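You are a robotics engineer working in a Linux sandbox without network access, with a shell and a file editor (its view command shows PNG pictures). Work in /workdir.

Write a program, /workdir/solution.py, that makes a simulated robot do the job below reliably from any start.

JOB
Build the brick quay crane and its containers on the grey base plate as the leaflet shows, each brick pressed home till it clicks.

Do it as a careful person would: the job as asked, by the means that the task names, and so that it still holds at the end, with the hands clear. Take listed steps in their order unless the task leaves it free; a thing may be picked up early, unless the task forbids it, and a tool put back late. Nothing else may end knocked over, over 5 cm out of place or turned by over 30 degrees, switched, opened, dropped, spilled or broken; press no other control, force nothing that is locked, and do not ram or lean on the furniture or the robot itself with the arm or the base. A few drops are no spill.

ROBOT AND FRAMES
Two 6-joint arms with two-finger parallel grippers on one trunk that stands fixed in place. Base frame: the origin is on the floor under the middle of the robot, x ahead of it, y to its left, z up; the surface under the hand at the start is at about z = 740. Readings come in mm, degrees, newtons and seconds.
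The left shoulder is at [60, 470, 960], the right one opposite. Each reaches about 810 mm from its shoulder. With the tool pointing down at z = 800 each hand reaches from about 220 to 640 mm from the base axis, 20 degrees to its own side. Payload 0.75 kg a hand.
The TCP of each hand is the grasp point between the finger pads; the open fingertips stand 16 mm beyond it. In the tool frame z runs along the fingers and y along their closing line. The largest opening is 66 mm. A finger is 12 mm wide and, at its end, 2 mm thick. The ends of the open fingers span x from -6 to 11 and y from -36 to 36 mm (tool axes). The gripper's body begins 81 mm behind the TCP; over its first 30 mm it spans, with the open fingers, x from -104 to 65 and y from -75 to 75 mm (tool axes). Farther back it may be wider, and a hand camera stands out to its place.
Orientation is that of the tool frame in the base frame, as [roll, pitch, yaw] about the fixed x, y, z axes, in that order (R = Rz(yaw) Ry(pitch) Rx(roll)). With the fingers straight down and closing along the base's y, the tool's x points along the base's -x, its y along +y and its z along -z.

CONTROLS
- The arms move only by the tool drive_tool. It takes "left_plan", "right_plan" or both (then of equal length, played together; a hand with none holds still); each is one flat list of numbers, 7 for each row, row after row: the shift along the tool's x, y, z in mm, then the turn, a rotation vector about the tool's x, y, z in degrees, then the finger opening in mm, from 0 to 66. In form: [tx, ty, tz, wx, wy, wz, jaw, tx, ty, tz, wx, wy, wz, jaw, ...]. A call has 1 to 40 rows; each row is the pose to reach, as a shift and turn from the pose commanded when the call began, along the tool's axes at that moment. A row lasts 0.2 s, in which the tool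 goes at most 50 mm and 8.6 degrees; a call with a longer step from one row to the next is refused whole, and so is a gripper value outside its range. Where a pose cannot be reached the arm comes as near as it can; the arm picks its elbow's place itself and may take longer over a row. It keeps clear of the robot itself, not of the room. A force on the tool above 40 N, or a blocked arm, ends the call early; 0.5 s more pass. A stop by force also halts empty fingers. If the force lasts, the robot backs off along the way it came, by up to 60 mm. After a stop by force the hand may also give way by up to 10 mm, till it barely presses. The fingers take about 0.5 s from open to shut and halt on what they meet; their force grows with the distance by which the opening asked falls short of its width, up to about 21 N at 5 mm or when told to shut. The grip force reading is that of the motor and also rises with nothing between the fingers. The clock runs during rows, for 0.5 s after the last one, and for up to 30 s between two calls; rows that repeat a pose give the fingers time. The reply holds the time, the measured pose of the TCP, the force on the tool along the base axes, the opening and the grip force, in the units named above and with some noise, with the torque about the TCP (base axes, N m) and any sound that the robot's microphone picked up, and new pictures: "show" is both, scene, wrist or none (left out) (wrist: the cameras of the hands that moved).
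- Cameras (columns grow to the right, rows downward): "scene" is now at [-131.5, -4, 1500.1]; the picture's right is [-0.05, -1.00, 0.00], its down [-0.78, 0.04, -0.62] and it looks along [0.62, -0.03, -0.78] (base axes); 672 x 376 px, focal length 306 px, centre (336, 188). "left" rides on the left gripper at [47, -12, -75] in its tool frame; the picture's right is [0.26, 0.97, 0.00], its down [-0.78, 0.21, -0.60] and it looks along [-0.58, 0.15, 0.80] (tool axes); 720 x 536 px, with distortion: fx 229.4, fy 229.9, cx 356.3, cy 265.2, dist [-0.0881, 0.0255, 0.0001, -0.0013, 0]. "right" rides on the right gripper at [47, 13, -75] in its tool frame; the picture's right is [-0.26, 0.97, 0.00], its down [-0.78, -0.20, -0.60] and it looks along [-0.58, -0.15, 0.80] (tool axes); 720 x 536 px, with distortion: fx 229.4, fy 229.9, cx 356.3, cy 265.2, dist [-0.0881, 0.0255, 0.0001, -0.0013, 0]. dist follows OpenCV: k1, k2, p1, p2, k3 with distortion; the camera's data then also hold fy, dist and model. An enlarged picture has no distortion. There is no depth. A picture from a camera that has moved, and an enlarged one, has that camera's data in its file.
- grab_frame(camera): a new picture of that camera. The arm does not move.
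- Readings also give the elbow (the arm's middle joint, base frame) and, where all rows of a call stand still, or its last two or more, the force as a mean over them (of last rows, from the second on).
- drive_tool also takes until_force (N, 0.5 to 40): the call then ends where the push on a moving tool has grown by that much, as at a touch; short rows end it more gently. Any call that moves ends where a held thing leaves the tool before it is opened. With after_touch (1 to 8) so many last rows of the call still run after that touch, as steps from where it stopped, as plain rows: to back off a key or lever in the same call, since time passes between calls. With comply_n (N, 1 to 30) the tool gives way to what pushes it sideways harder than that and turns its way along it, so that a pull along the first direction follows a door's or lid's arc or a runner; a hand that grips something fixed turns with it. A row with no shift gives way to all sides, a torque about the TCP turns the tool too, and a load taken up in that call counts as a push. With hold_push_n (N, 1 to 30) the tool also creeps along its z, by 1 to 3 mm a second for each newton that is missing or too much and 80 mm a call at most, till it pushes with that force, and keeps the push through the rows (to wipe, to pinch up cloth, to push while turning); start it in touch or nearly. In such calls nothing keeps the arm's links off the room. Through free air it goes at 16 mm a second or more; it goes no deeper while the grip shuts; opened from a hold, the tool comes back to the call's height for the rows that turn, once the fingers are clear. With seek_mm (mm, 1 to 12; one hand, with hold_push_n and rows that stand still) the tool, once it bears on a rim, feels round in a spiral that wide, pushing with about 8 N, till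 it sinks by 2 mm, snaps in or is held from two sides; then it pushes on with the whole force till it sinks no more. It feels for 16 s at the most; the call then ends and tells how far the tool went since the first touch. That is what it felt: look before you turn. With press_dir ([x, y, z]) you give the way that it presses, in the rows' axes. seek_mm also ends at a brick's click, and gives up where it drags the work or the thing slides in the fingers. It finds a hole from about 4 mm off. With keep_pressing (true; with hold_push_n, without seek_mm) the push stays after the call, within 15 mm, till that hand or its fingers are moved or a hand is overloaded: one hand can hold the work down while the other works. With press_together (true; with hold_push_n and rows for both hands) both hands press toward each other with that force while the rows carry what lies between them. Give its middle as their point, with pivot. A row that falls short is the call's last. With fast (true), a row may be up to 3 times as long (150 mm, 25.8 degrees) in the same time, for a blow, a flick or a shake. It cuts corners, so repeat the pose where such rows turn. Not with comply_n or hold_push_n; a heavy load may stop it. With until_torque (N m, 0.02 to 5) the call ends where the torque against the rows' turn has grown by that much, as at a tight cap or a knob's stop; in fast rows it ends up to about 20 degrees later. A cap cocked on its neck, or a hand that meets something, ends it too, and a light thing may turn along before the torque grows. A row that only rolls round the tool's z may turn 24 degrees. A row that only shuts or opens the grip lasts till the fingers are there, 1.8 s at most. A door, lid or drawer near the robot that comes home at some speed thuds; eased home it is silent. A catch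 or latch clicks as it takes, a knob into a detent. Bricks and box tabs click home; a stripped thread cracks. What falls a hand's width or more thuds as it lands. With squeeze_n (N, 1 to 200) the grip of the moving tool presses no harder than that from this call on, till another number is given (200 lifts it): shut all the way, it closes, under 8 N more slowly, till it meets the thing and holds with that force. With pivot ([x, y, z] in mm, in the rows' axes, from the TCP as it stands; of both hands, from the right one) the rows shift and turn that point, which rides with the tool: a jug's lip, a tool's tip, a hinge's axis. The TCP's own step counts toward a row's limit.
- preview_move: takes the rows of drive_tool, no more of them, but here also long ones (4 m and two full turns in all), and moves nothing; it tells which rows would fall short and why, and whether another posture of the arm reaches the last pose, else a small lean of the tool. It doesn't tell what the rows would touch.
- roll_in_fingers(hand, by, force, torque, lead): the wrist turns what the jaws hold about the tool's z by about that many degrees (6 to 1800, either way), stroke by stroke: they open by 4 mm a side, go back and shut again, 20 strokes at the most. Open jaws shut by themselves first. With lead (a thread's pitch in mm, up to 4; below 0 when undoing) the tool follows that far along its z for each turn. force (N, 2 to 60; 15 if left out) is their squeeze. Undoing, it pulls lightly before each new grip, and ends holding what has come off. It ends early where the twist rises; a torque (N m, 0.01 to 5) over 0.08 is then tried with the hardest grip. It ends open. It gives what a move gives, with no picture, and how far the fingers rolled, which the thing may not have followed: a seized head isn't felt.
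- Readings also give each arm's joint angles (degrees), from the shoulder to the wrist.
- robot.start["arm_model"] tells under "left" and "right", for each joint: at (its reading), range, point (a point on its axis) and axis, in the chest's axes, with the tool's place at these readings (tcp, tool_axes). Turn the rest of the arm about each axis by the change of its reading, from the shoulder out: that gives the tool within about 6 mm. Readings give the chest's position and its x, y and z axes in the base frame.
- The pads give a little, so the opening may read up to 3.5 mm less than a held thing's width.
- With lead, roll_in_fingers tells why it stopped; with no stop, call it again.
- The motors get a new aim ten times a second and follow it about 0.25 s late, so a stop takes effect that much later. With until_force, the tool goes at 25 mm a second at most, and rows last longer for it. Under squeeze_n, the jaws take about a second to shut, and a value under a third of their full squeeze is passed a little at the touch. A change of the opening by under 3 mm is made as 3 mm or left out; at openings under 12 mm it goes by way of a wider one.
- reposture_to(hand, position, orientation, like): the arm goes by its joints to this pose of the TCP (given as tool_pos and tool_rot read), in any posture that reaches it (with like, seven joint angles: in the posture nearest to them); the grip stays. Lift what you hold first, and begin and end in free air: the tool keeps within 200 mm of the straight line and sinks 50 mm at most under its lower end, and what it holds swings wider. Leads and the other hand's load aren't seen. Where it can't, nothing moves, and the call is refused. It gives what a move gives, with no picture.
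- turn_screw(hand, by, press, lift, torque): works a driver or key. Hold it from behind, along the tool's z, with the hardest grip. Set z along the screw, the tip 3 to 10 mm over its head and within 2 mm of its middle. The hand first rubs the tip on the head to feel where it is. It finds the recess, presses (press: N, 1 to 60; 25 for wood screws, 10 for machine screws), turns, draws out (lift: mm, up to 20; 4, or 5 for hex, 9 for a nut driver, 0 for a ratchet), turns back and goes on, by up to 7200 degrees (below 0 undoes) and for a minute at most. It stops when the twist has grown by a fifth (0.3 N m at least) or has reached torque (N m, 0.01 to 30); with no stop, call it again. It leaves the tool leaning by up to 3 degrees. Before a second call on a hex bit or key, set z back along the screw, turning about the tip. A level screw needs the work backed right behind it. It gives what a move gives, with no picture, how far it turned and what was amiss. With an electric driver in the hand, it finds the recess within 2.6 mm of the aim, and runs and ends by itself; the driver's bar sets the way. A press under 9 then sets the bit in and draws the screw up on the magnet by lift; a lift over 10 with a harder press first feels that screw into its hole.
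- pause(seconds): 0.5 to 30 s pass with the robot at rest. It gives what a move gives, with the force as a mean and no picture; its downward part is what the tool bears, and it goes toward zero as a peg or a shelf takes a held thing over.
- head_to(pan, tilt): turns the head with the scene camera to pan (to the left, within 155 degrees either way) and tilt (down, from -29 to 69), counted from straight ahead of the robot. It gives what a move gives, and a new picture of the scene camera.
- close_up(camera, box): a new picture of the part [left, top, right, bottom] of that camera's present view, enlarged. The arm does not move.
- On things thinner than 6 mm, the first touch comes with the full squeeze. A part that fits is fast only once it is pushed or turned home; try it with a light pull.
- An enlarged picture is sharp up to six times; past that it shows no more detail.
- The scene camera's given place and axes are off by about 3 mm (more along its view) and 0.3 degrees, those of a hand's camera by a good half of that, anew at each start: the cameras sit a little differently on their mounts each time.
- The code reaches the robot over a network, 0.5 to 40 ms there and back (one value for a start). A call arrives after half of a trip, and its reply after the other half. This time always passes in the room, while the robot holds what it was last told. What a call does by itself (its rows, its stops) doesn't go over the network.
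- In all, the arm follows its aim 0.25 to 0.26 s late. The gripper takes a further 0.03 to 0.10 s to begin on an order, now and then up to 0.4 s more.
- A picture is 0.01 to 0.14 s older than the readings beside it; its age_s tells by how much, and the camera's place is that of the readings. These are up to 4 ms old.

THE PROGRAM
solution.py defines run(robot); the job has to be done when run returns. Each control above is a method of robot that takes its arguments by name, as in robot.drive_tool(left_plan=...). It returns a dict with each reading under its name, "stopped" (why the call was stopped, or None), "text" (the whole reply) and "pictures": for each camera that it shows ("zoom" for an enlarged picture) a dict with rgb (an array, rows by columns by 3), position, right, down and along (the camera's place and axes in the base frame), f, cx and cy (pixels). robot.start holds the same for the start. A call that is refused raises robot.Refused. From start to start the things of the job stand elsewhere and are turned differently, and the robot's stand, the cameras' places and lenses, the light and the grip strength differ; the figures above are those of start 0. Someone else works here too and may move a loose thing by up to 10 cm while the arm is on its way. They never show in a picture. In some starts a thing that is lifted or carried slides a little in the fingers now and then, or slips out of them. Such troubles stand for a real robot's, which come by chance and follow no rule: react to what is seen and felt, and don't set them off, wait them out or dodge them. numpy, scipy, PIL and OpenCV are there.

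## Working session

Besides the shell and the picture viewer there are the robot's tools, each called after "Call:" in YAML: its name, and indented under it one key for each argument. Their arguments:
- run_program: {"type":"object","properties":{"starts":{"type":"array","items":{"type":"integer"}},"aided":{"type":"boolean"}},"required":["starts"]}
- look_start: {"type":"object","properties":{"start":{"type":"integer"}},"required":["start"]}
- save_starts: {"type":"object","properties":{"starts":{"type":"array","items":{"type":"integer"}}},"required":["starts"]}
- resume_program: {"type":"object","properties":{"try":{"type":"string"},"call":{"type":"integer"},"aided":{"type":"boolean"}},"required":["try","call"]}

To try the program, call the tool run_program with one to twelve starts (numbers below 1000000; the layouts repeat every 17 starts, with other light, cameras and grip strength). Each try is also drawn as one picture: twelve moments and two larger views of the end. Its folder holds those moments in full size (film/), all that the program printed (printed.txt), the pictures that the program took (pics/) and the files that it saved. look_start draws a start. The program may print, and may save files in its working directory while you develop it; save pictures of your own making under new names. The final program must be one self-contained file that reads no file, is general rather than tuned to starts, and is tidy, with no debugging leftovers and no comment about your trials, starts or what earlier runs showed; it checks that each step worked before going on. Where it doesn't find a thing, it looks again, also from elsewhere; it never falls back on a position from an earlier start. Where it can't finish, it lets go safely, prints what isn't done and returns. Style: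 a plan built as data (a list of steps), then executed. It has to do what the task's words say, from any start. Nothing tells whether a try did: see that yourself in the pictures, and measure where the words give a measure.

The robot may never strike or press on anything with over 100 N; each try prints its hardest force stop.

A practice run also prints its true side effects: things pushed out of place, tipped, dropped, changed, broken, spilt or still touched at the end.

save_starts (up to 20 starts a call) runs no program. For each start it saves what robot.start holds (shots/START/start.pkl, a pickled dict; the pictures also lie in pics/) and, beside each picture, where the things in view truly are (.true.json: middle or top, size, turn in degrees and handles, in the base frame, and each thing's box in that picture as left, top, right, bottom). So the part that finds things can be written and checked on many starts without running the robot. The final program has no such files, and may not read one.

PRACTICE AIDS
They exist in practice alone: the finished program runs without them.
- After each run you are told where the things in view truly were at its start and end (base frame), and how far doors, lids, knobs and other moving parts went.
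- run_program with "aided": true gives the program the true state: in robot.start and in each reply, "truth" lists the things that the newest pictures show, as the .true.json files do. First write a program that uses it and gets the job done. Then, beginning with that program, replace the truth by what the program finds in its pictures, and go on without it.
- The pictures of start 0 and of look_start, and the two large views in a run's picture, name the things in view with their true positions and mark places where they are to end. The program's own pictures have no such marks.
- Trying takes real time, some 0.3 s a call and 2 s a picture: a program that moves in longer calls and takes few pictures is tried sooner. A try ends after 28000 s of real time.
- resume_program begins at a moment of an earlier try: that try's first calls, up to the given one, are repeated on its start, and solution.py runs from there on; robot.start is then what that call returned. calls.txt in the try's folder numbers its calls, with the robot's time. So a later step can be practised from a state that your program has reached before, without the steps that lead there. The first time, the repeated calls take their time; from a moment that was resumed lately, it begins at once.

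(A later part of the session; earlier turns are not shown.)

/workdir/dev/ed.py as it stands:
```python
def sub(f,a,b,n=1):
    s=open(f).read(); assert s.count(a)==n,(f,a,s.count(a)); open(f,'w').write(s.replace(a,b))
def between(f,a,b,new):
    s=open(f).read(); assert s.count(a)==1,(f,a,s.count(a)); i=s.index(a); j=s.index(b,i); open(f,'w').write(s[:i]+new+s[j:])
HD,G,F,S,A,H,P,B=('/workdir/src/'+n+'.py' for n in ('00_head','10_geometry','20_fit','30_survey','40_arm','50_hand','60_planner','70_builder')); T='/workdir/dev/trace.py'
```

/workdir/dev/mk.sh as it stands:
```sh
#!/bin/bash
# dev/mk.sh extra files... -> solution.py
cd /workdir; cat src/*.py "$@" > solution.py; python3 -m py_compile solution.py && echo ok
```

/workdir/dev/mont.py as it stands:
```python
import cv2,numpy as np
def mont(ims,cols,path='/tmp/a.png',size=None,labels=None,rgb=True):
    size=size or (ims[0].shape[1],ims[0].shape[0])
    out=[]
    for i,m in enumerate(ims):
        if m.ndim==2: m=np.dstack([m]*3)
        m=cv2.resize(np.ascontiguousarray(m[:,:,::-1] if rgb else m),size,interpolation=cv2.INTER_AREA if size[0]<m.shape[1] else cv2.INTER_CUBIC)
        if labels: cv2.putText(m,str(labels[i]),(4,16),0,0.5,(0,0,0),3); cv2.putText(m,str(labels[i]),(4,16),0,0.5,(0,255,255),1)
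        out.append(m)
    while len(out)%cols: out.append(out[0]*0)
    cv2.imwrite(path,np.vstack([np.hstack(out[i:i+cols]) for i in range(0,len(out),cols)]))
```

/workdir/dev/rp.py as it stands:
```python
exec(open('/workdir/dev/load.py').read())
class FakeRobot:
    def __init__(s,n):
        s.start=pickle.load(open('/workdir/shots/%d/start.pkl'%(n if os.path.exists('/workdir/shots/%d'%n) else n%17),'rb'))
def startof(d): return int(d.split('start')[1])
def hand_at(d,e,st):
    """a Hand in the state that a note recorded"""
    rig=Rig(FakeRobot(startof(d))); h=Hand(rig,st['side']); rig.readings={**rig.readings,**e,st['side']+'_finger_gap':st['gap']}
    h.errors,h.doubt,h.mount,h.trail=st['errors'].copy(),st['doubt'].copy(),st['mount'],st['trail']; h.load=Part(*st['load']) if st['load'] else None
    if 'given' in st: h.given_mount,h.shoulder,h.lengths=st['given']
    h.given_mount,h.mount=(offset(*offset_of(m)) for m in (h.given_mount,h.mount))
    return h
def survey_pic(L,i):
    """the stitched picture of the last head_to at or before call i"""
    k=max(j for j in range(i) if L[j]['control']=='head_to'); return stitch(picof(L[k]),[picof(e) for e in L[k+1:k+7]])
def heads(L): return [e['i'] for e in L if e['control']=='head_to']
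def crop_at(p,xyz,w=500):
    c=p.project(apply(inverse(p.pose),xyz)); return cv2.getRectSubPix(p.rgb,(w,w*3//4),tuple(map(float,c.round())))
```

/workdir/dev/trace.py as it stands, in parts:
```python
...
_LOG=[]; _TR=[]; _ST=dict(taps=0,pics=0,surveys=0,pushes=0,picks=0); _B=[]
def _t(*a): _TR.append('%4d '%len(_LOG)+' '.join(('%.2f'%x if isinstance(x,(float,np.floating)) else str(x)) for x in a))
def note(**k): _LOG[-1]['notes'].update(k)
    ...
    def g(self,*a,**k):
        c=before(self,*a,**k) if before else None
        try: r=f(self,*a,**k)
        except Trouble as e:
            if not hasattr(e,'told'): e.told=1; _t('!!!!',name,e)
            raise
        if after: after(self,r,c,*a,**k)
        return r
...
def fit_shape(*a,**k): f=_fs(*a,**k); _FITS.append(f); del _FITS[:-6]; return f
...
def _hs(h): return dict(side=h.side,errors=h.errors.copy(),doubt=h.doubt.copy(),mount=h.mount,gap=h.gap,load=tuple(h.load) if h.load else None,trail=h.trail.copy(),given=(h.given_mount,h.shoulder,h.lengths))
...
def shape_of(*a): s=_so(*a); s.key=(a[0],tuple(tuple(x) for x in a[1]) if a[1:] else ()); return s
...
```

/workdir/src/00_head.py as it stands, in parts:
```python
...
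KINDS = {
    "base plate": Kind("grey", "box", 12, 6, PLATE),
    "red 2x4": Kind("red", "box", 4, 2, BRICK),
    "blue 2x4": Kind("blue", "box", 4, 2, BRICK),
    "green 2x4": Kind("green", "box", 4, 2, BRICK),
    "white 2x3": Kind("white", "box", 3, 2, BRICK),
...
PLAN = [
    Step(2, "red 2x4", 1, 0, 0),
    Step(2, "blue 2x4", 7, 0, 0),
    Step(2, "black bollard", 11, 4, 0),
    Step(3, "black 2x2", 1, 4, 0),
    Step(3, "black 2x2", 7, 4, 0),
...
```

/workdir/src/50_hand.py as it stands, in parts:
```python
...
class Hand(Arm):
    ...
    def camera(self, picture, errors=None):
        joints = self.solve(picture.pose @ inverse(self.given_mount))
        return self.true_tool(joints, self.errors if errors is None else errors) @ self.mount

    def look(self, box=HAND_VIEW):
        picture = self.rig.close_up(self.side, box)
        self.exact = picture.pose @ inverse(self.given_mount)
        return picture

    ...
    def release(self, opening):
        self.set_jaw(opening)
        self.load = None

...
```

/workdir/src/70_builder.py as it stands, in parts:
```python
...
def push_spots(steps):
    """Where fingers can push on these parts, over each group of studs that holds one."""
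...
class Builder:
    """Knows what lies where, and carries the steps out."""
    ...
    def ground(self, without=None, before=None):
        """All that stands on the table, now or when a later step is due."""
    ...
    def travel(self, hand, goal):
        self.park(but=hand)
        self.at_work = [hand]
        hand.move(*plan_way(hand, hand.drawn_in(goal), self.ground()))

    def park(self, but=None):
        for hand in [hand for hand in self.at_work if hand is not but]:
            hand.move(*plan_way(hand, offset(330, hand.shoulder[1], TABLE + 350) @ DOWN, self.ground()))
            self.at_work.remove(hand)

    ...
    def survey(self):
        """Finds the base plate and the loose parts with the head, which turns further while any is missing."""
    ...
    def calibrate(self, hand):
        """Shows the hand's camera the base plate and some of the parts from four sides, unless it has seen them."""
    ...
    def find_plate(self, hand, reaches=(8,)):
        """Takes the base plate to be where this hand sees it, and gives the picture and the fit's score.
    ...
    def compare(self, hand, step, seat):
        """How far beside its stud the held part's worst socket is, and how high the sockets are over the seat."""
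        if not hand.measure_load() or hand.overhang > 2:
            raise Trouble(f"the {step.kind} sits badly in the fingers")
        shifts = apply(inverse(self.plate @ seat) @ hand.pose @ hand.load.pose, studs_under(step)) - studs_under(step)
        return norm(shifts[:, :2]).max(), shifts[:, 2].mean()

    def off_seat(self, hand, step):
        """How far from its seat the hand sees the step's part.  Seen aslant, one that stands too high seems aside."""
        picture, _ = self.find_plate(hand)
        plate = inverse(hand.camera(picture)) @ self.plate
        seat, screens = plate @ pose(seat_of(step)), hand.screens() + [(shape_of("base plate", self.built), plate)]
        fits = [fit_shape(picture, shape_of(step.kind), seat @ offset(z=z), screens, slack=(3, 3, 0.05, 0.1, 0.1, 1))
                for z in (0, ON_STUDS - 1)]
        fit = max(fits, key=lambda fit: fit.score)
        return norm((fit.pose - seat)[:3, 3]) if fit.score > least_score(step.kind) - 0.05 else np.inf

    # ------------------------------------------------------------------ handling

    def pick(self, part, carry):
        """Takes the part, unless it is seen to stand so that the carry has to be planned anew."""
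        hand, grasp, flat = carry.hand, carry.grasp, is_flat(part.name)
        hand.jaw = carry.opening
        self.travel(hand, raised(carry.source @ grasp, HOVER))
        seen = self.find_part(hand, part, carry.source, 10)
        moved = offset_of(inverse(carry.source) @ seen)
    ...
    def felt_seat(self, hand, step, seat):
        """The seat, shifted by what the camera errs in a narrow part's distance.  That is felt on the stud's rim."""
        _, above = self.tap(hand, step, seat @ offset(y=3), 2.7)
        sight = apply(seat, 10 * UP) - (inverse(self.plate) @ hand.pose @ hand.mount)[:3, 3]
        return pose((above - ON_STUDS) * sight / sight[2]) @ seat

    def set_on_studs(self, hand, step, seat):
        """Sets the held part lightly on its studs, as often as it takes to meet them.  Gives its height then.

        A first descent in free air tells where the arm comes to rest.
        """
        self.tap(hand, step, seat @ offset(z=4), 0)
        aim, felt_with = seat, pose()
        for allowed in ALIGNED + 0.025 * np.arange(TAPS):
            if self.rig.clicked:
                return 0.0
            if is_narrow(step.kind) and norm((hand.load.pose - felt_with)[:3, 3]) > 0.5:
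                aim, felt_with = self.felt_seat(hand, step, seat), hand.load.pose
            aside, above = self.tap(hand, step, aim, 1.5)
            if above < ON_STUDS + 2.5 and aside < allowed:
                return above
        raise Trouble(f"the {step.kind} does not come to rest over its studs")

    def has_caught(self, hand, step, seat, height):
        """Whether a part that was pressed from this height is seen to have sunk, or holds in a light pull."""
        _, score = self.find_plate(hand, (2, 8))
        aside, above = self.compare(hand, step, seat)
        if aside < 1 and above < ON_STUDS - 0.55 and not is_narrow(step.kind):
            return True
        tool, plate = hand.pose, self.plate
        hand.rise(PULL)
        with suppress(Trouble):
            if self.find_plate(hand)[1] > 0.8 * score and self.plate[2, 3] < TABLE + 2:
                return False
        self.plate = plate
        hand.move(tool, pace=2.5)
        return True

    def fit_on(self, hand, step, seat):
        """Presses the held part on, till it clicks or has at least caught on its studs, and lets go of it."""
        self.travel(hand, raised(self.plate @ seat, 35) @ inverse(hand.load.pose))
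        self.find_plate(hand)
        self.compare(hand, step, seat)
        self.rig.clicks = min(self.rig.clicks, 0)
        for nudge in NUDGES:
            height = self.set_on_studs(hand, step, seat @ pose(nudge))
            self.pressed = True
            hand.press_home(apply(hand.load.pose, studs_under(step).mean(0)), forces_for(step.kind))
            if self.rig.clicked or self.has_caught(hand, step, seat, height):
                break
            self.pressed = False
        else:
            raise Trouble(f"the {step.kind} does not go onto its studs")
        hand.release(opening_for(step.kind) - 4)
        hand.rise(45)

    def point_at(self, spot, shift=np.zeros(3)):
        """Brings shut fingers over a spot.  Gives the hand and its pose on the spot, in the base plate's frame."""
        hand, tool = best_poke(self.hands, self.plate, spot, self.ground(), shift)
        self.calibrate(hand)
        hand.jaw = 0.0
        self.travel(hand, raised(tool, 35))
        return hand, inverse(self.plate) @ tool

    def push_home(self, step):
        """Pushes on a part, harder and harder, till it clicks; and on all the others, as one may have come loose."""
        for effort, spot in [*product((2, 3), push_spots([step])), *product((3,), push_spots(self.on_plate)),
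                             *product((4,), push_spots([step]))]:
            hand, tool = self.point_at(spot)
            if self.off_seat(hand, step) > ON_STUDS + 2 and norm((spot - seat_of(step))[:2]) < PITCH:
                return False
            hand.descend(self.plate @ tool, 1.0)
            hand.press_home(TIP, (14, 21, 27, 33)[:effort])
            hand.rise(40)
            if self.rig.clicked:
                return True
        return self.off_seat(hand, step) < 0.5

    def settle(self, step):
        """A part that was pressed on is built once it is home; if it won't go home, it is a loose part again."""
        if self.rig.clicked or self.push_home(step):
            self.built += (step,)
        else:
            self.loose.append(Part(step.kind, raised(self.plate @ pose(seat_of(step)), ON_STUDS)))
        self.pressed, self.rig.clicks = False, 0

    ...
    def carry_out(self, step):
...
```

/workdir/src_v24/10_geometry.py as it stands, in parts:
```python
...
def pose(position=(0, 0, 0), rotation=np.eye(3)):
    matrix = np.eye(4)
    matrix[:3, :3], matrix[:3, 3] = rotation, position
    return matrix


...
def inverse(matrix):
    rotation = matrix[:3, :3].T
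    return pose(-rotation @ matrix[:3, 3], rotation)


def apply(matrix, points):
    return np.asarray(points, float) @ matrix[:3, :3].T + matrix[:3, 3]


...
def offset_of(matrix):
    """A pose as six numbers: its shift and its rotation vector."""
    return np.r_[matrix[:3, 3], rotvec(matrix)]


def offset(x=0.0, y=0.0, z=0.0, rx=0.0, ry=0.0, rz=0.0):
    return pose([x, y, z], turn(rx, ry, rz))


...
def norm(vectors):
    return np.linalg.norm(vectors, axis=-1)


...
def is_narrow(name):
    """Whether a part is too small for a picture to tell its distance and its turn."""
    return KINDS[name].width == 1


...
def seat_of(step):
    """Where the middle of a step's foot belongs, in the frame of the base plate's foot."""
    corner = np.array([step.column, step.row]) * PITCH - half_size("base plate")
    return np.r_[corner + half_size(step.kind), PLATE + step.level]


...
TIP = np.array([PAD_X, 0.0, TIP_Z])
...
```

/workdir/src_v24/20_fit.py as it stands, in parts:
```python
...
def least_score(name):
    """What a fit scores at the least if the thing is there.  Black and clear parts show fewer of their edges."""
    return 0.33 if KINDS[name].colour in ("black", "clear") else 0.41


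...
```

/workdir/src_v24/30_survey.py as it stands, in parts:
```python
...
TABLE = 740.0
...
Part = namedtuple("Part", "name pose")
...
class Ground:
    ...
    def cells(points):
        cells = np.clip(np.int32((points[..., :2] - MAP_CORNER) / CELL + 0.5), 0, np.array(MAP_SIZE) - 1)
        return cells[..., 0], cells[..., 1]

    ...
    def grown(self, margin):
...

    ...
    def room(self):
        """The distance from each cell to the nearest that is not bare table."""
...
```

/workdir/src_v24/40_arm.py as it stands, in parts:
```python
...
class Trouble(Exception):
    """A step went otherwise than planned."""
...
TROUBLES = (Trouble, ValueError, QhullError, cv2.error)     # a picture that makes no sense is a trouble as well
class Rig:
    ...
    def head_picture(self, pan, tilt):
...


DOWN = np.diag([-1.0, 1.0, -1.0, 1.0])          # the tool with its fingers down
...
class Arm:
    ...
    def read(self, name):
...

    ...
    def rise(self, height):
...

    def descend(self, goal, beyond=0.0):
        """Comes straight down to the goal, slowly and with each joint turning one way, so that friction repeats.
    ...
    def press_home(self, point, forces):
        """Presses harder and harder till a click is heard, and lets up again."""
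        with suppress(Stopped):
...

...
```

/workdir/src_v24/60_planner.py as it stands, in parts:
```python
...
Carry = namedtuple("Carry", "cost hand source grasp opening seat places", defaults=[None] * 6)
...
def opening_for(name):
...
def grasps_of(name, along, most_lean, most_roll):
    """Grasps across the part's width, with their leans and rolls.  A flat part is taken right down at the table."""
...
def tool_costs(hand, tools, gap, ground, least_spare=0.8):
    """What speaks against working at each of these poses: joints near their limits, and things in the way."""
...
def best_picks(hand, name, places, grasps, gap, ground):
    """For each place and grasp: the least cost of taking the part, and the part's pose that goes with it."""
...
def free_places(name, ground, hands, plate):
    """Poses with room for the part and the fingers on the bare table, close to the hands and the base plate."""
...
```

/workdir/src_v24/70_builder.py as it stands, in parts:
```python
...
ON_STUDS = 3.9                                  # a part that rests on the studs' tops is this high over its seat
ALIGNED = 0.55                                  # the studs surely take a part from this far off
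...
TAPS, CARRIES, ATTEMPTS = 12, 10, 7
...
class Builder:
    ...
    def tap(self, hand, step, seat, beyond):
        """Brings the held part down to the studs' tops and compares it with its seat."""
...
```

```bash
cd /workdir && cat > /tmp/e.py <<'EOF'
exec(open('/workdir/dev/ed.py').read())
between(B,'    def off_seat(self, hand, step):','    # ------------------------------------------------------------------ handling','''    def off_seat(self, hand, step):
        """How far from its seat the hand sees the step's part, which may be home, on the studs' tops or aslant."""
        picture, _ = self.find_plate(hand)
        plate = inverse(hand.camera(picture)) @ self.plate
        seat, screens = plate @ pose(seat_of(step)), hand.screens() + [(shape_of("base plate", self.built), plate)]
        fits = [fit_shape(picture, shape_of(step.kind), seat @ offset(z=z), screens, slack=(3, 3, play, play, play, 1))
                for z, play in ((0, 0.07), (ON_STUDS - 1, 0.07), (ON_STUDS / 2, 1))]
        fit = max(fits, key=lambda fit: fit.score)
        return norm((fit.pose - seat)[:3, 3]) if fit.score > least_score(step.kind) - 0.05 else np.inf

''')
between(B,'    def set_on_studs(self, hand, step, seat):','        tool, plate = hand.pose, self.plate','''    def set_on_studs(self, hand, step, seat):
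        """Sets the held part lightly on its studs, as often as it takes to meet them.

        A first descent in free air tells where the arm comes to rest.
        """
        self.tap(hand, step, seat @ offset(z=4), 0)
        aim, felt_with = seat, pose()
        for allowed in ALIGNED + 0.025 * np.arange(TAPS):
            if self.rig.clicked:
                return
            if is_narrow(step.kind) and norm((hand.load.pose - felt_with)[:3, 3]) > 0.5:
                aim, felt_with = self.felt_seat(hand, step, seat), hand.load.pose
            aside, above = self.tap(hand, step, aim, 1.5)
            if above < ON_STUDS + 2.5 and aside < allowed:
                return
        raise Trouble(f"the {step.kind} does not come to rest over its studs")

    def has_caught(self, hand, step, seat):
        """Whether a part that was pressed is seen to have sunk, or holds in a light pull."""
        _, score = self.find_plate(hand, (2, 8))
        aside, above = self.compare(hand, step, seat)
        if aside < 1 and above < ON_STUDS - 0.55 and not is_narrow(step.kind):
            return True
''')
sub(B,'height = self.set_on_studs(','self.set_on_studs(')
sub(B,'self.has_caught(hand, step, seat, height)','self.has_caught(hand, step, seat)')
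between(B,'        for effort, spot in [*product((2, 3), push_spots([step]))','    def settle(self, step):','''        for effort, steps in ((2, [step]), (3, [step]), (3, self.on_plate), (4, [step])):
            for spot in push_spots(steps):
                hand, tool = self.point_at(spot)
                if self.off_seat(hand, step) > ON_STUDS + 2 and steps == [step]:
                    return False
                hand.descend(self.plate @ tool, 1.0)
                hand.press_home(TIP, (14, 21, 27, 33)[:effort])
                hand.rise(40)
                if self.rig.clicked:
                    return True
        return self.off_seat(hand, step) < 1.5

''')
EOF
python3 /tmp/e.py; python3 dev/lint.py; cat dev/sl.py; python3 dev/sl.py 2>&1 | tail -40; grep -n -B14 -A14 "left the tool" runs/024_start102/trace.txt | cut -c1-200
```

```text
blank runs [] lines 1813
# load measurements that jump or score low; low locate scores
import sys,glob,re,numpy as np
for a in sys.argv[1:]:
  for d in sorted(glob.glob('/workdir/runs/'+a)):
    first=False; out=[]
    for l in open(d+'/trace.txt'):
        if ' pick ' in l and '!!' not in l: pk=re.sub(r' *\[.*\]','',' '.join(l.split()[2:])).replace('lean ','l').replace('roll ','r').replace('twist ','t').split(' open')[0]; ctx='pick'
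        elif ' grip ' in l: first=True
        elif 'fit_on' in l or 'put_down' in l or 'press' in l or 'descend' in l: ctx=l.split()[1]
        m=re.match(r' *(\d+) +(load|locate) (\S+) (\d+) \[(.*)\]',l)
        if m:
            v=np.array(m[5].split(),float); sc=float(m[3])
            if m[2]=='load':
                if sc<.46 or np.abs(v[:3]).max()>(2 if first else 1) or np.abs(v[3:5]).max()>(4 if first else 2): out.append('  %s load %s %s %s %s %s'%(m[1],'first' if first else ctx,pk,m[3],m[4],v.tolist()))
                first=False
            elif 0<sc<.5 and int(m[1])>25 and 'calib' not in last: out.append('  %s locate %s %s %s %s %s'%(m[1],ctx,pk,m[3],m[4],v.tolist()))
        if 'locate' not in l: last=l
    print(d.split('/')[-1]); print('\n'.join(out))
19-  22    locate 0.63 259 [-0.5  0.5  0.1  0.1 -0.1 -0.2]
20-  22    locate 0.84 259 [-0.7  0.3 -0.  -0.   0.  -0.1]
21-  22    locate 0.00 0 [ 0.  0.  0.  0. -0.  0.]
22-  22    locate 0.77 53 [-0.4  0.3 -0.   0.  -0.   0. ]
23-  22    locate 0.00 0 [ 0.  0.  0. -0. -0. -0.]
24-  22    locate 0.00 17 [-0.  2. -0.  0. -0. -0.]
25-  22  calibrated [ 0.4  0.1 -0.2 -0.7  0.7  1.2  7.9  8.   0.1] mount [-0.5  2.5  1.4]
26-  22  pick right red 2x4 [ 584.4 -125.1  103. ] lean 6 roll 7 twist -0 open 48 cost 3.4
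27-  25    locate 0.71 340 [-0.8  0.4  0.2  0.  -0.1  0. ]
28-  26   descend miss [-0.4 -0.8 -1.3] Fz 3.50
29-  27    locate 0.75 340 [-0.1  0.1  0.  -0.   0.   0. ]
30-  28    grip 31.30
31-  30    load 0.00 0 [ 0.2  1.2 -0.2  6.1  0.  -0. ] gap 31.30 over -5.4
32-  30  put_down right
33:  31       >> ['stopped in row 13 (right hand): the held thing left the tool; the commanded pose is now the measured one']
34:  31 !!!! put_down the right arm was stopped in row 13 (right hand): the held thing left the tool; the commanded pose is now the measured one
35-  42 survey plate [419.5 -76.  -97.2] loose 19 built 0
36-  42 == STEP 0 red 2x4 t=92
37-  42  pick right red 2x4 [ 474.3 -138.3  -35.7] lean -12 roll 0 twist -0 open 48 cost 2.0
38-  45    locate 0.34 431 [-4.  -2.  -0.2  0.2 -0.   4.1]
39-  45 !!!! pick the red 2x4 is not where it was
40-  55 survey plate [419.5 -76.  -97.2] loose 19 built 0
41-  55 == STEP 0 red 2x4 t=129
42-  64  calibrate right
43-  64    locate 0.76 2232 [-0.  -0.3  0.1  0.   0.1  0.1]
44-  64    locate 0.31 337 [ 5.8  2.9  0.1 -0.   0.1  3.9]
45-  64    locate 0.87 133 [ 0.1  0.4  0.1 -0.1 -0.1  0.1]
46-  64    locate 0.89 187 [-0.  -0.1 -0.1 -0.   0.1  0.3]
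47-  64    locate 0.74 108 [ 0.3 -0.6 -0.1 -0.  -0.  -5.1]
48-  64    locate 0.67 229 [ 0.2 -0.5 -0.1  0.  -0.  -0.2]
```

```bash
cd /workdir && python3 dev/see.py g1.3 s640 c3 024_start102 27 30 45 >/dev/null; python3 dev/sl.py '02[234]*' 2>&1 | cut -c1-170 | grep -v "^02.*start[0-9]*$" | grep -v '^$' | grep " load " | head -70
```

```text
  264 load fit_on right yellow 2x2 l0 r0 t-0 0.75 201 [-0.3, 0.0, -4.4, 0.1, 1.5, 0.0]
  366 load fit_on right yellow beam l0 r0 t-0 0.86 693 [-0.2, -0.2, -1.4, -0.0, 2.8, -0.4]
  440 load first left red 2x2 l30 r7 t-0 0.78 199 [0.0, -0.9, 0.7, -4.4, -0.2, 0.4]
  198 load fit_on left green 2x4 l6 r0 t-0 0.72 314 [-0.2, 0.1, -2.0, 0.2, 2.4, -0.1]
  340 load first left yellow 2x2 l36 r7 t-0 0.70 199 [0.3, -1.1, -0.5, -5.2, -0.2, 0.1]
  380 load fit_on right yellow beam l0 r0 t-0 0.84 613 [-0.3, -0.0, -2.4, -0.1, 3.5, 0.1]
  532 load first left blue slope l-24 r-7 t-0 0.61 156 [-0.2, 1.1, -0.4, 4.2, 0.2, 0.1]
  343 load first left yellow 2x2 l36 r7 t-0 0.70 198 [0.1, -0.9, 0.8, -4.6, 0.1, 0.1]
  138 load descend right black bollard l0 r0 t-0 0.40 71 [-0.0, -0.0, 0.0, -0.1, 0.1, 0.0]
  141 load descend right black bollard l0 r0 t-0 0.40 71 [-0.0, 0.0, 0.0, -0.0, 0.1, -0.0]
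  144 load descend right black bollard l0 r0 t-0 0.38 71 [-0.0, -0.0, 0.0, -0.0, 0.0, -0.0]
  147 load descend right black bollard l0 r0 t-0 0.41 71 [0.0, -0.0, 0.0, -0.1, -0.1, -0.0]
  383 load first left yellow 2x2 l30 r14 t-0 0.75 197 [-0.1, -3.1, -0.1, -14.2, 0.1, 0.3]
  618 load first left blue slope l-48 r7 t-0 0.64 179 [-0.3, -1.5, 0.4, -7.5, 0.1, -0.5]
  727 load descend right orange lamp l0 r0 t-0 0.63 70 [0.4, -0.1, -1.4, -0.0, 1.6, 0.0]
  741 load descend right orange lamp l0 r0 t-0 0.63 70 [0.7, -0.1, -1.3, 0.0, -0.0, 0.0]
  99 load first right black bollard l0 r0 t-0 0.61 72 [1.5, 0.1, -2.4, 0.1, -0.3, -0.0]
  31 load put_down left red 2x4 l36 r-7 t42 0.72 291 [-15.7, 0.2, -0.2, 0.6, -0.8, -0.1]
  280 load fit_on left yellow 2x2 l6 r0 t-0 0.74 202 [0.6, 0.0, -2.5, 0.1, -0.1, 0.2]
  398 load descend left yellow beam l12 r0 t-0 0.86 669 [-0.4, -0.1, -2.8, 0.0, 3.4, -0.5]
  459 load put_down right blue 2x2 l18 r0 t-0 0.67 165 [-0.6, 0.0, -4.3, -0.1, -0.1, 0.6]
  164 load first left green 2x4 l-12 r7 t-0 0.76 383 [-0.2, -1.2, 0.2, -6.6, 0.1, 0.4]
  397 load first right red 2x2 l-48 r-7 t-0 0.74 219 [-0.3, 1.7, -0.4, 7.3, 0.1, -0.5]
  212 load first right white 2x3 l-48 r7 t-0 0.78 256 [-0.1, -1.5, -0.0, -7.0, -0.0, 0.1]
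  219 load first right white 2x3 l0 r0 t-0 0.00 0 [0.7, -0.0, 0.2, 0.0, 0.3, -0.1]
  433 load first left red 2x2 l30 r7 t-0 0.74 197 [0.4, -1.2, 0.3, -6.2, -0.4, 0.1]
  30 load first right red 2x4 l6 r7 t-0 0.00 0 [-0.1, 1.5, 0.6, 6.3, -0.2, 0.4]
  209 load first right white 2x3 l12 r0 t-0 0.00 0 [0.4, 0.1, 1.5, 0.3, 0.2, 0.0]
  184 load first left white 2x3 l24 r7 t-0 0.00 0 [-0.2, -1.6, -0.1, -7.5, 0.0, 0.6]
  541 load descend left blue slope l18 r0 t-0 0.55 149 [-0.9, -0.1, 0.5, -0.1, 2.5, 0.3]
  570 load press left blue slope l18 r0 t-0 0.62 149 [-0.3, 0.1, 0.5, -0.2, 2.9, 0.1]
  581 load press left blue slope l18 r0 t-0 0.62 151 [-0.2, -0.0, 0.3, -0.0, 2.2, 0.2]
  78 load descend right black bollard l18 r0 t-0 0.67 81 [-0.1, 0.3, 1.4, -0.1, -0.1, -0.0]
  129 load first left black 2x2 l-36 r7 t-0 0.81 219 [0.0, 1.6, 0.0, 7.1, -0.1, -0.0]
  232 load descend right white 2x3 l0 r0 t-0 0.00 0 [-0.0, 0.0, 0.0, 0.0, 0.0, 0.0]
  480 load first left blue slope l24 r7 t-0 0.75 160 [-0.2, -1.5, 0.1, -6.8, 1.0, 0.3]
  110 load fit_on right black 2x2 l0 r0 t-0 0.77 205 [0.2, -0.0, -3.5, 0.0, -1.1, 0.3]
  395 load fit_on right blue 2x2 l0 r0 t-0 0.75 205 [0.2, -0.0, -4.3, -0.0, -0.6, 0.2]
  427 load put_down left red 2x2 l0 r0 t-0 0.66 205 [-0.0, -0.0, -3.4, 0.0, 0.2, 0.0]
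  344 load first left yellow 2x2 l-18 r7 t-0 0.74 222 [-0.2, -1.5, 0.4, -7.3, -0.1, -0.1]
  417 load fit_on right yellow beam l0 r0 t-0 0.00 0 [-0.3, 0.0, -2.5, -0.1, 3.8, 0.1]
  567 load first right black drum l12 r-7 t-0 0.65 205 [-0.3, 1.3, 1.1, 6.7, 0.1, 0.1]
  571 load put_down right black drum l12 r-7 t-0 0.30 194 [0.5, 2.1, 0.2, -0.1, -0.5, 1.9]
  589 load fit_on right blue slope l6 r0 t-0 0.54 170 [-0.5, 0.3, -2.2, 0.2, -1.2, 0.1]
  28 load first left red 2x4 l-42 r7 t42 0.00 0 [-6.8, -1.1, 0.1, -5.8, 2.3, -1.3]
  218 load first right white 2x3 l12 r7 t-0 0.00 0 [0.3, -1.5, 0.1, -6.9, 0.2, -0.3]
  416 load press right yellow beam l0 r0 t-0 0.00 0 [-0.0, 0.0, 1.4, -0.1, 0.0, 0.0]
  640 load descend right orange lamp l0 r0 t-0 0.60 84 [0.3, -0.1, -1.1, 0.1, 1.7, -0.0]
  291 load fit_on right yellow 2x2 l0 r0 t-0 0.79 205 [-0.0, -0.1, -2.0, -0.1, 0.5, 0.1]
  336 load put_down left yellow beam l0 r0 t-0 0.00 0 [0.1, -0.0, -3.3, -0.1, -0.1, 0.4]
  461 load fit_on right white roof l-12 r0 t-0 0.67 183 [0.0, 0.0, -3.4, 0.1, 0.3, 0.2]
  492 load first left blue slope l0 r-7 t-0 0.59 184 [-0.5, -1.1, 0.1, -5.3, 0.3, 0.3]
  496 load put_down left blue slope l0 r-7 t-0 0.00 0 [0.0, 0.0, 0.0, 0.0, 0.0, 0.0]
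  573 load fit_on right orange lamp l0 r0 t-0 0.63 71 [0.1, -0.1, -3.7, 0.0, 1.4, 0.0]
  582 load descend right orange lamp l0 r0 t-0 0.61 72 [0.6, -0.1, -1.2, 0.0, -0.0, 0.0]
  91 load descend right black bollard l0 r0 t-0 0.44 81 [-1.2, 0.6, 0.0, 0.2, -0.8, 0.0]
  97 load descend right black bollard l0 r0 t-0 0.60 74 [0.3, -0.3, -2.2, 0.1, 1.8, -0.0]
  136 load fit_on right black 2x2 l0 r0 t-0 0.71 205 [-0.1, -0.0, -2.4, -0.1, 0.2, 0.6]
  203 load first right white 2x3 l-48 r7 t-0 0.00 0 [0.4, -0.8, -0.3, -3.7, 0.2, -0.0]
  205 load put_down right white 2x3 l-48 r7 t-0 0.00 0 [0.0, 0.0, 0.0, 0.0, 0.0, 0.0]
  462 load fit_on right white roof l0 r0 t-0 0.65 191 [-0.0, -0.0, -2.9, -0.1, 0.5, -0.1]
  30 load first right red 2x4 l6 r7 t-0 0.00 0 [0.2, 1.2, -0.2, 6.1, 0.0, -0.0]
  114 load descend right black bollard l0 r0 t-0 0.55 70 [0.6, -0.2, -1.1, 0.0, -0.0, 0.0]
  29 load first right red 2x4 l6 r7 t-0 0.00 0 [0.0, 1.5, 0.2, 6.8, 0.0, -0.2]
  195 load first left white 2x3 l24 r7 t-0 0.00 0 [-0.2, -1.5, 0.2, -7.0, 0.1, -0.1]
  185 load fit_on right green 2x4 l6 r0 t-0 0.00 0 [-0.4, -0.1, -1.5, -0.0, 2.8, -0.2]
  203 load first right white 2x3 l0 r0 t-0 0.00 0 [-1.1, 0.1, 0.7, 0.2, 0.0, 0.1]
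  207 load fit_on right white 2x3 l0 r0 t-0 0.00 0 [0.0, 0.0, -4.3, -0.2, -0.1, -0.1]
  492 load first right white roof l0 r0 t-0 0.68 190 [-0.6, 0.1, -4.2, 0.1, -0.1, 0.0]
  174 load first left green 2x4 l0 r0 t-0 0.00 0 [1.0, 0.1, 0.8, -0.0, 0.1, 0.0]
```

View /tmp/a.png

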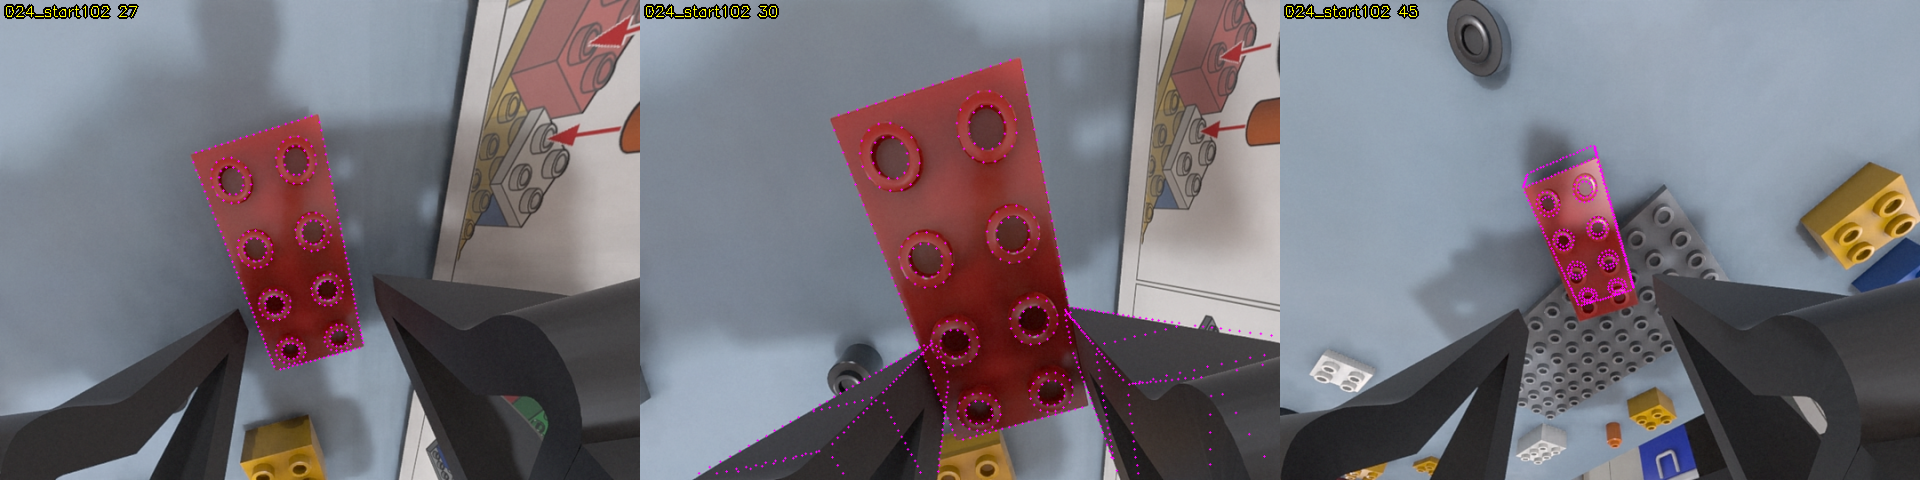

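```bash
cd /workdir
cp -r src src_v25; cat dev/load.py; python3 - <<'EOF'
import pickle
L=pickle.load(open('/workdir/runs/023_start51/log.pkl','rb'))
for i in (1,25):
    print(L[i]['control'],len(L[i].get('truth',[])))
    for t in L[i]['truth'][:20]: print(str(t)[:230])
EOF
```

```text
import glob,sys,pickle,time,json,os
sys.path.insert(0,'/workdir/dev')
from mont import mont
for _f in sorted(glob.glob('/workdir/src/*.py')): exec(compile(open(_f).read(),_f,'exec'))
np.set_printoptions(precision=2,suppress=True,linewidth=200)
MR=pose([46.62,11.65,-76.15],turn(-25.64,-33.38,100.82))
def draw(pic,items,scale=2,screens=(),crop=None,gain=1,dot=0):
    im=cv2.resize(np.clip(pic.rgb*float(gain),0,255).astype(np.uint8),None,fx=scale,fy=scale,interpolation=cv2.INTER_CUBIC); allp=[]
    for it in items:
        sh,T=it[:2]; e=visible_edges(pic,sh,T,it[2] if len(it)>2 else screens)
        px=(pic.project(apply(T,e[:,:3]))+.5)*scale-.5; allp.append(px)
        for p in px: cv2.circle(im,(int(round(p[0])),int(round(p[1]))),1 if scale>=2 else dot,(255,0,255),-1)
    if crop:
        a=np.vstack(allp); c=(a.min(0)+a.max(0))/2 if len(a) else np.array([100,100]); h=int(max(np.ptp(a,axis=0))*crop) if len(a) else 100
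        im=cv2.getRectSubPix(im,(h,h),(float(int(c[0])),float(int(c[1]))))
    return im
def six(T): return np.r_[T[:3,3],rotvec(T)]
def loadrun(d):
    d=glob.glob('/workdir/runs/'+d)[0]
    L=pickle.load(open(d+'/log.pkl','rb'))
    files=sorted(glob.glob(d+'/pics/*.png'),key=lambda f:int(os.path.basename(f).split('_')[0]))
    files=[f for f in files if not os.path.basename(f).startswith('000_')]
    k=0
    for i,e in enumerate(L):
        e['i']=i+1
        for c,p in e['pictures'].items():
            if k<len(files): e['file']=files[k]
            e['cam']=p; k+=1
    if k!=len(files): print('picture count differs',k,len(files))
    return L
def picof(e): return Picture(dict(e['cam'],rgb=cv2.imread(e['file'])[:,:,::-1]))
NAMES={'grey base plate':'base plate','red two-by-four brick':'red 2x4','blue two-by-four brick':'blue 2x4','green two-by-four brick':'green 2x4','white two-by-three brick':'white 2x3','black two-by-two brick':'black 2x2','yellow two-by-two brick':'yellow 2x2','blue two-by-two brick':'blue 2x2','red two-by-two brick':'red 2x2','clear blue two-by-two brick':'clear 2x2','yellow two-by-ten building plate':'yellow beam','black round brick':'black bollard','blue two-by-two sloped brick':'blue slope'}
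def truepose(t): return pose([*t['centre'][:2],t['foot_top_z'][0]],turn(z=t['yaw']))
NAMES.update({'white two-by-two building plate':'white roof','orange round brick':'orange lamp'})
def mosaic(d):
    L=loadrun(d); w=[e for e in L if 'wide' in e['notes']][0]
    return stitch(picof(w),[picof(e) for e in L if 'scan' in e['notes']][:6]),w['notes'].get('things') or w.get('truth')
def tilt_of(m): return np.degrees(np.arccos(np.clip(m[2, 2], -1, 1)))
drive_tool 16
{'name': 'grey base plate', 'centre': [414.0, -85.0, 745.0], 'size': [192.0, 96.0, 11.0], 'yaw': 83.0, 'tilt': 0, 'foot_top_z': [740.0, 751.0]}
{'name': 'red two-by-four brick', 'centre': [579.0, -135.0, 752.0], 'size': [64.0, 32.0, 23.0], 'yaw': -77.0, 'tilt': 0, 'foot_top_z': [740.0, 763.0]}
{'name': 'blue two-by-four brick', 'centre': [482.0, -277.0, 752.0], 'size': [64.0, 32.0, 23.0], 'yaw': 54.0, 'tilt': 0, 'foot_top_z': [740.0, 763.0]}
{'name': 'black round brick', 'centre': [531.0, -177.0, 752.0], 'size': [16.0, 16.0, 23.0], 'yaw': 23.0, 'tilt': 0, 'foot_top_z': [740.0, 763.0]}
{'name': 'black two-by-two brick', 'centre': [655.0, 137.0, 752.0], 'size': [32.0, 32.0, 23.0], 'yaw': -104.0, 'tilt': 0, 'foot_top_z': [740.0, 763.0]}
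{'name': 'black two-by-two brick', 'centre': [471.0, -374.0, 752.0], 'size': [32.0, 32.0, 23.0], 'yaw': 148.0, 'tilt': 0, 'foot_top_z': [740.0, 763.0]}
{'name': 'green two-by-four brick', 'centre': [392.0, 388.0, 752.0], 'size': [64.0, 32.0, 23.0], 'yaw': 113.0, 'tilt': 0, 'foot_top_z': [740.0, 763.0]}
{'name': 'white two-by-three brick', 'centre': [362.0, 62.0, 752.0], 'size': [48.0, 32.0, 23.0], 'yaw': 87.0, 'tilt': 0, 'foot_top_z': [740.0, 763.0]}
{'name': 'yellow two-by-two brick', 'centre': [498.0, 221.0, 752.0], 'size': [32.0, 32.0, 23.0], 'yaw': -7.0, 'tilt': 0, 'foot_top_z': [740.0, 763.0]}
{'name': 'yellow two-by-two brick', 'centre': [316.0, -56.0, 752.0], 'size': [32.0, 32.0, 23.0], 'yaw': -11.0, 'tilt': 0, 'foot_top_z': [740.0, 763.0]}
{'name': 'yellow two-by-two brick', 'centre': [570.0, -225.0, 752.0], 'size': [32.0, 32.0, 23.0], 'yaw': -77.0, 'tilt': 0, 'foot_top_z': [740.0, 763.0]}
{'name': 'yellow two-by-two brick', 'centre': [366.0, -236.0, 752.0], 'size': [32.0, 32.0, 23.0], 'yaw': 3.0, 'tilt': 0, 'foot_top_z': [740.0, 763.0]}
{'name': 'yellow two-by-ten building plate', 'centre': [374.0, 222.0, 745.0], 'size': [160.0, 32.0, 11.0], 'yaw': -21.0, 'tilt': 0, 'foot_top_z': [740.0, 751.0]}
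{'name': 'blue two-by-two brick', 'centre': [302.0, -243.0, 752.0], 'size': [32.0, 32.0, 23.0], 'yaw': 19.0, 'tilt': 0, 'foot_top_z': [740.0, 763.0]}
{'name': 'red two-by-two brick', 'centre': [405.0, 141.0, 752.0], 'size': [32.0, 32.0, 23.0], 'yaw': -156.0, 'tilt': 0, 'foot_top_z': [740.0, 763.0]}
{'name': 'clear blue two-by-two brick', 'centre': [561.0, -309.0, 752.0], 'size': [32.0, 32.0, 23.0], 'yaw': -47.0, 'tilt': 0, 'foot_top_z': [740.0, 763.0]}
drive_tool 16
{'name': 'grey base plate', 'centre': [414.0, -85.0, 745.0], 'size': [192.0, 96.0, 11.0], 'yaw': 83.0, 'tilt': 0, 'foot_top_z': [740.0, 751.0]}
{'name': 'red two-by-four brick', 'centre': [579.0, -135.0, 752.0], 'size': [64.0, 32.0, 23.0], 'yaw': -77.0, 'tilt': 0, 'foot_top_z': [740.0, 763.0]}
{'name': 'blue two-by-four brick', 'centre': [482.0, -277.0, 752.0], 'size': [64.0, 32.0, 23.0], 'yaw': 54.0, 'tilt': 0, 'foot_top_z': [740.0, 763.0]}
{'name': 'black round brick', 'centre': [531.0, -177.0, 752.0], 'size': [16.0, 16.0, 23.0], 'yaw': 23.0, 'tilt': 0, 'foot_top_z': [740.0, 763.0]}
{'name': 'black two-by-two brick', 'centre': [655.0, 137.0, 752.0], 'size': [32.0, 32.0, 23.0], 'yaw': -104.0, 'tilt': 0, 'foot_top_z': [740.0, 763.0]}
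{'name': 'black two-by-two brick', 'centre': [471.0, -374.0, 752.0], 'size': [32.0, 32.0, 23.0], 'yaw': 148.0, 'tilt': 0, 'foot_top_z': [740.0, 763.0]}
{'name': 'green two-by-four brick', 'centre': [392.0, 388.0, 752.0], 'size': [64.0, 32.0, 23.0], 'yaw': 113.0, 'tilt': 0, 'foot_top_z': [740.0, 763.0]}
{'name': 'white two-by-three brick', 'centre': [362.0, 62.0, 752.0], 'size': [48.0, 32.0, 23.0], 'yaw': 87.0, 'tilt': 0, 'foot_top_z': [740.0, 763.0]}
{'name': 'yellow two-by-two brick', 'centre': [498.0, 221.0, 752.0], 'size': [32.0, 32.0, 23.0], 'yaw': -7.0, 'tilt': 0, 'foot_top_z': [740.0, 763.0]}
{'name': 'yellow two-by-two brick', 'centre': [316.0, -56.0, 752.0], 'size': [32.0, 32.0, 23.0], 'yaw': -11.0, 'tilt': 0, 'foot_top_z': [740.0, 763.0]}
{'name': 'yellow two-by-two brick', 'centre': [570.0, -225.0, 752.0], 'size': [32.0, 32.0, 23.0], 'yaw': -77.0, 'tilt': 0, 'foot_top_z': [740.0, 763.0]}
{'name': 'yellow two-by-two brick', 'centre': [366.0, -236.0, 752.0], 'size': [32.0, 32.0, 23.0], 'yaw': 3.0, 'tilt': 0, 'foot_top_z': [740.0, 763.0]}
{'name': 'yellow two-by-ten building plate', 'centre': [374.0, 222.0, 745.0], 'size': [160.0, 32.0, 11.0], 'yaw': -21.0, 'tilt': 0, 'foot_top_z': [740.0, 751.0]}
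{'name': 'blue two-by-two brick', 'centre': [302.0, -243.0, 752.0], 'size': [32.0, 32.0, 23.0], 'yaw': 19.0, 'tilt': 0, 'foot_top_z': [740.0, 763.0]}
{'name': 'red two-by-two brick', 'centre': [405.0, 141.0, 752.0], 'size': [32.0, 32.0, 23.0], 'yaw': -156.0, 'tilt': 0, 'foot_top_z': [740.0, 763.0]}
{'name': 'clear blue two-by-two brick', 'centre': [561.0, -309.0, 752.0], 'size': [32.0, 32.0, 23.0], 'yaw': -47.0, 'tilt': 0, 'foot_top_z': [740.0, 763.0]}
```

```bash
cd /workdir && cat > dev/e20.py <<'EOF'


# ---- dev: drop parts and photograph them
def _run(robot):
    b=Builder(robot); b.survey(); rng=np.random.default_rng(int(b.plate[0,3]*1e4))
    for step in PLAN[:rng.choice([0,0,5,11])]: b.carry_out(step)
    b.survey()
    for h in b.hands: b.calibrate(h)
    todo=[b.loose[k] for k in rng.permutation(len(b.loose))]; seen=set(); n=0
    for part in todo:
        if part.name in seen: continue
        seen.add(part.name)
        try:
            mode=rng.choice(['flat','tilt','flip'],p=[.4,.35,.25]); g=b.ground(part); best=Carry(np.inf)
            grasps,leans,rolls=grasps_of(part.name,0.0,54,0)
            for h in b.hands:
                (c,),(s,)=best_picks(h,part.name,part.pose[None],grasps,opening_for(part.name),g)
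                c=c+((leans-{'flat':0,'tilt':24,'flip':54}[mode])/30)**2; k=c.argmin()
                if c[k]<best.cost: best=Carry(c[k],h,s[k],grasps[k],opening_for(part.name))
            if best.cost>5 or not b.pick(part,best): continue
            h=best.hand; g=b.ground(); tools=[]; over=rng.random()<.5 and n<5; n+=over
            free=free_places(part.name,g,b.hands,b.plate)
            for _ in range(300):
                spot=apply(b.plate,np.r_[rng.uniform(-1,1,2)*(105,58),0]) if over else free[rng.integers(len(free))][:3,3]
                top=g.grown(30).heights[g.cells(spot)]-30
                lean,roll=rng.uniform(-1,1,2)*{'flat':(12,5),'tilt':(55,35),'flip':(62,10)}[mode]
                tools.append(offset(*spot[:2],TABLE+top+rng.uniform(55,80)+.3*shape_of(part.name).length*(mode!='flat'),rz=rng.uniform(0,360))@offset(rx=roll)@offset(ry=lean)@DOWN)
            tools=np.array(tools); c=tool_costs(h,tools,66,g.grown(15),3)
            if mode!='flat': c=c+(tools@h.load.pose)[:,2,2]*(3 if mode=='flip' else .3)
            if not over: c=c-np.minimum(g.room[g.cells(tools[:,:3,3])],70)/50
            tool=tools[(c+rng.random(len(c))*.3).argmin()]
            b.travel(h,tool); at=h.pose@h.load.pose; h.release(66); h.rise(30)
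            _t('DROP',part.name,mode,over,offset_of(at))
            b.travel(h,offset(*at[:2,3]+rng.normal(0,30,2),TABLE+200)@DOWN); h.look()
            tr=min(_LOG[-1]['truth'],key=lambda t:norm(np.array(t['centre'][:2])-at[:2,3])+1000*(KINDS[part.name].colour not in t['name'])+1000*(abs(max(t['size'][:2])-shape_of(part.name).length)>9 and t['tilt']==0))
            spot=np.array(tr['centre']) if norm(np.array(tr['centre'][:2])-at[:2,3])<150 and KINDS[part.name].colour in tr['name'] else np.r_[at[:2,3],752]
            info=dict(name=part.name,mode=mode,over=over,at=at,truth=tr,plate=b.plate,built=len(b.built),loose=[(p.name,p.pose.copy()) for p in b.loose])
            note(far=dict(_hs(h),**info)); _t('  truth',tr)
            b.loose.append(Part(part.name,offset(*spot[:2],spot[2]-10,rz=tr['yaw'])))
            for yaw in rng.uniform(-70,0)+np.array([0,70]):
                b.travel(h,offset(*spot[:2]+rng.normal(0,4,2),spot[2]+75,rz=yaw)@offset(x=25)@DOWN); h.look(); note(near=dict(_hs(h),**info))
        except TROUBLES as e:
            _t('skip',part.name,e)
            with suppress(*TROUBLES):
                for h in b.at_work:
                    if h.load: h.release(66)
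                    h.rise(50)
    b.park(); b.rig.head_picture(-6,52)
EOF
dev/mk.sh dev/trace.py dev/e20.py
```

```text
ok
```

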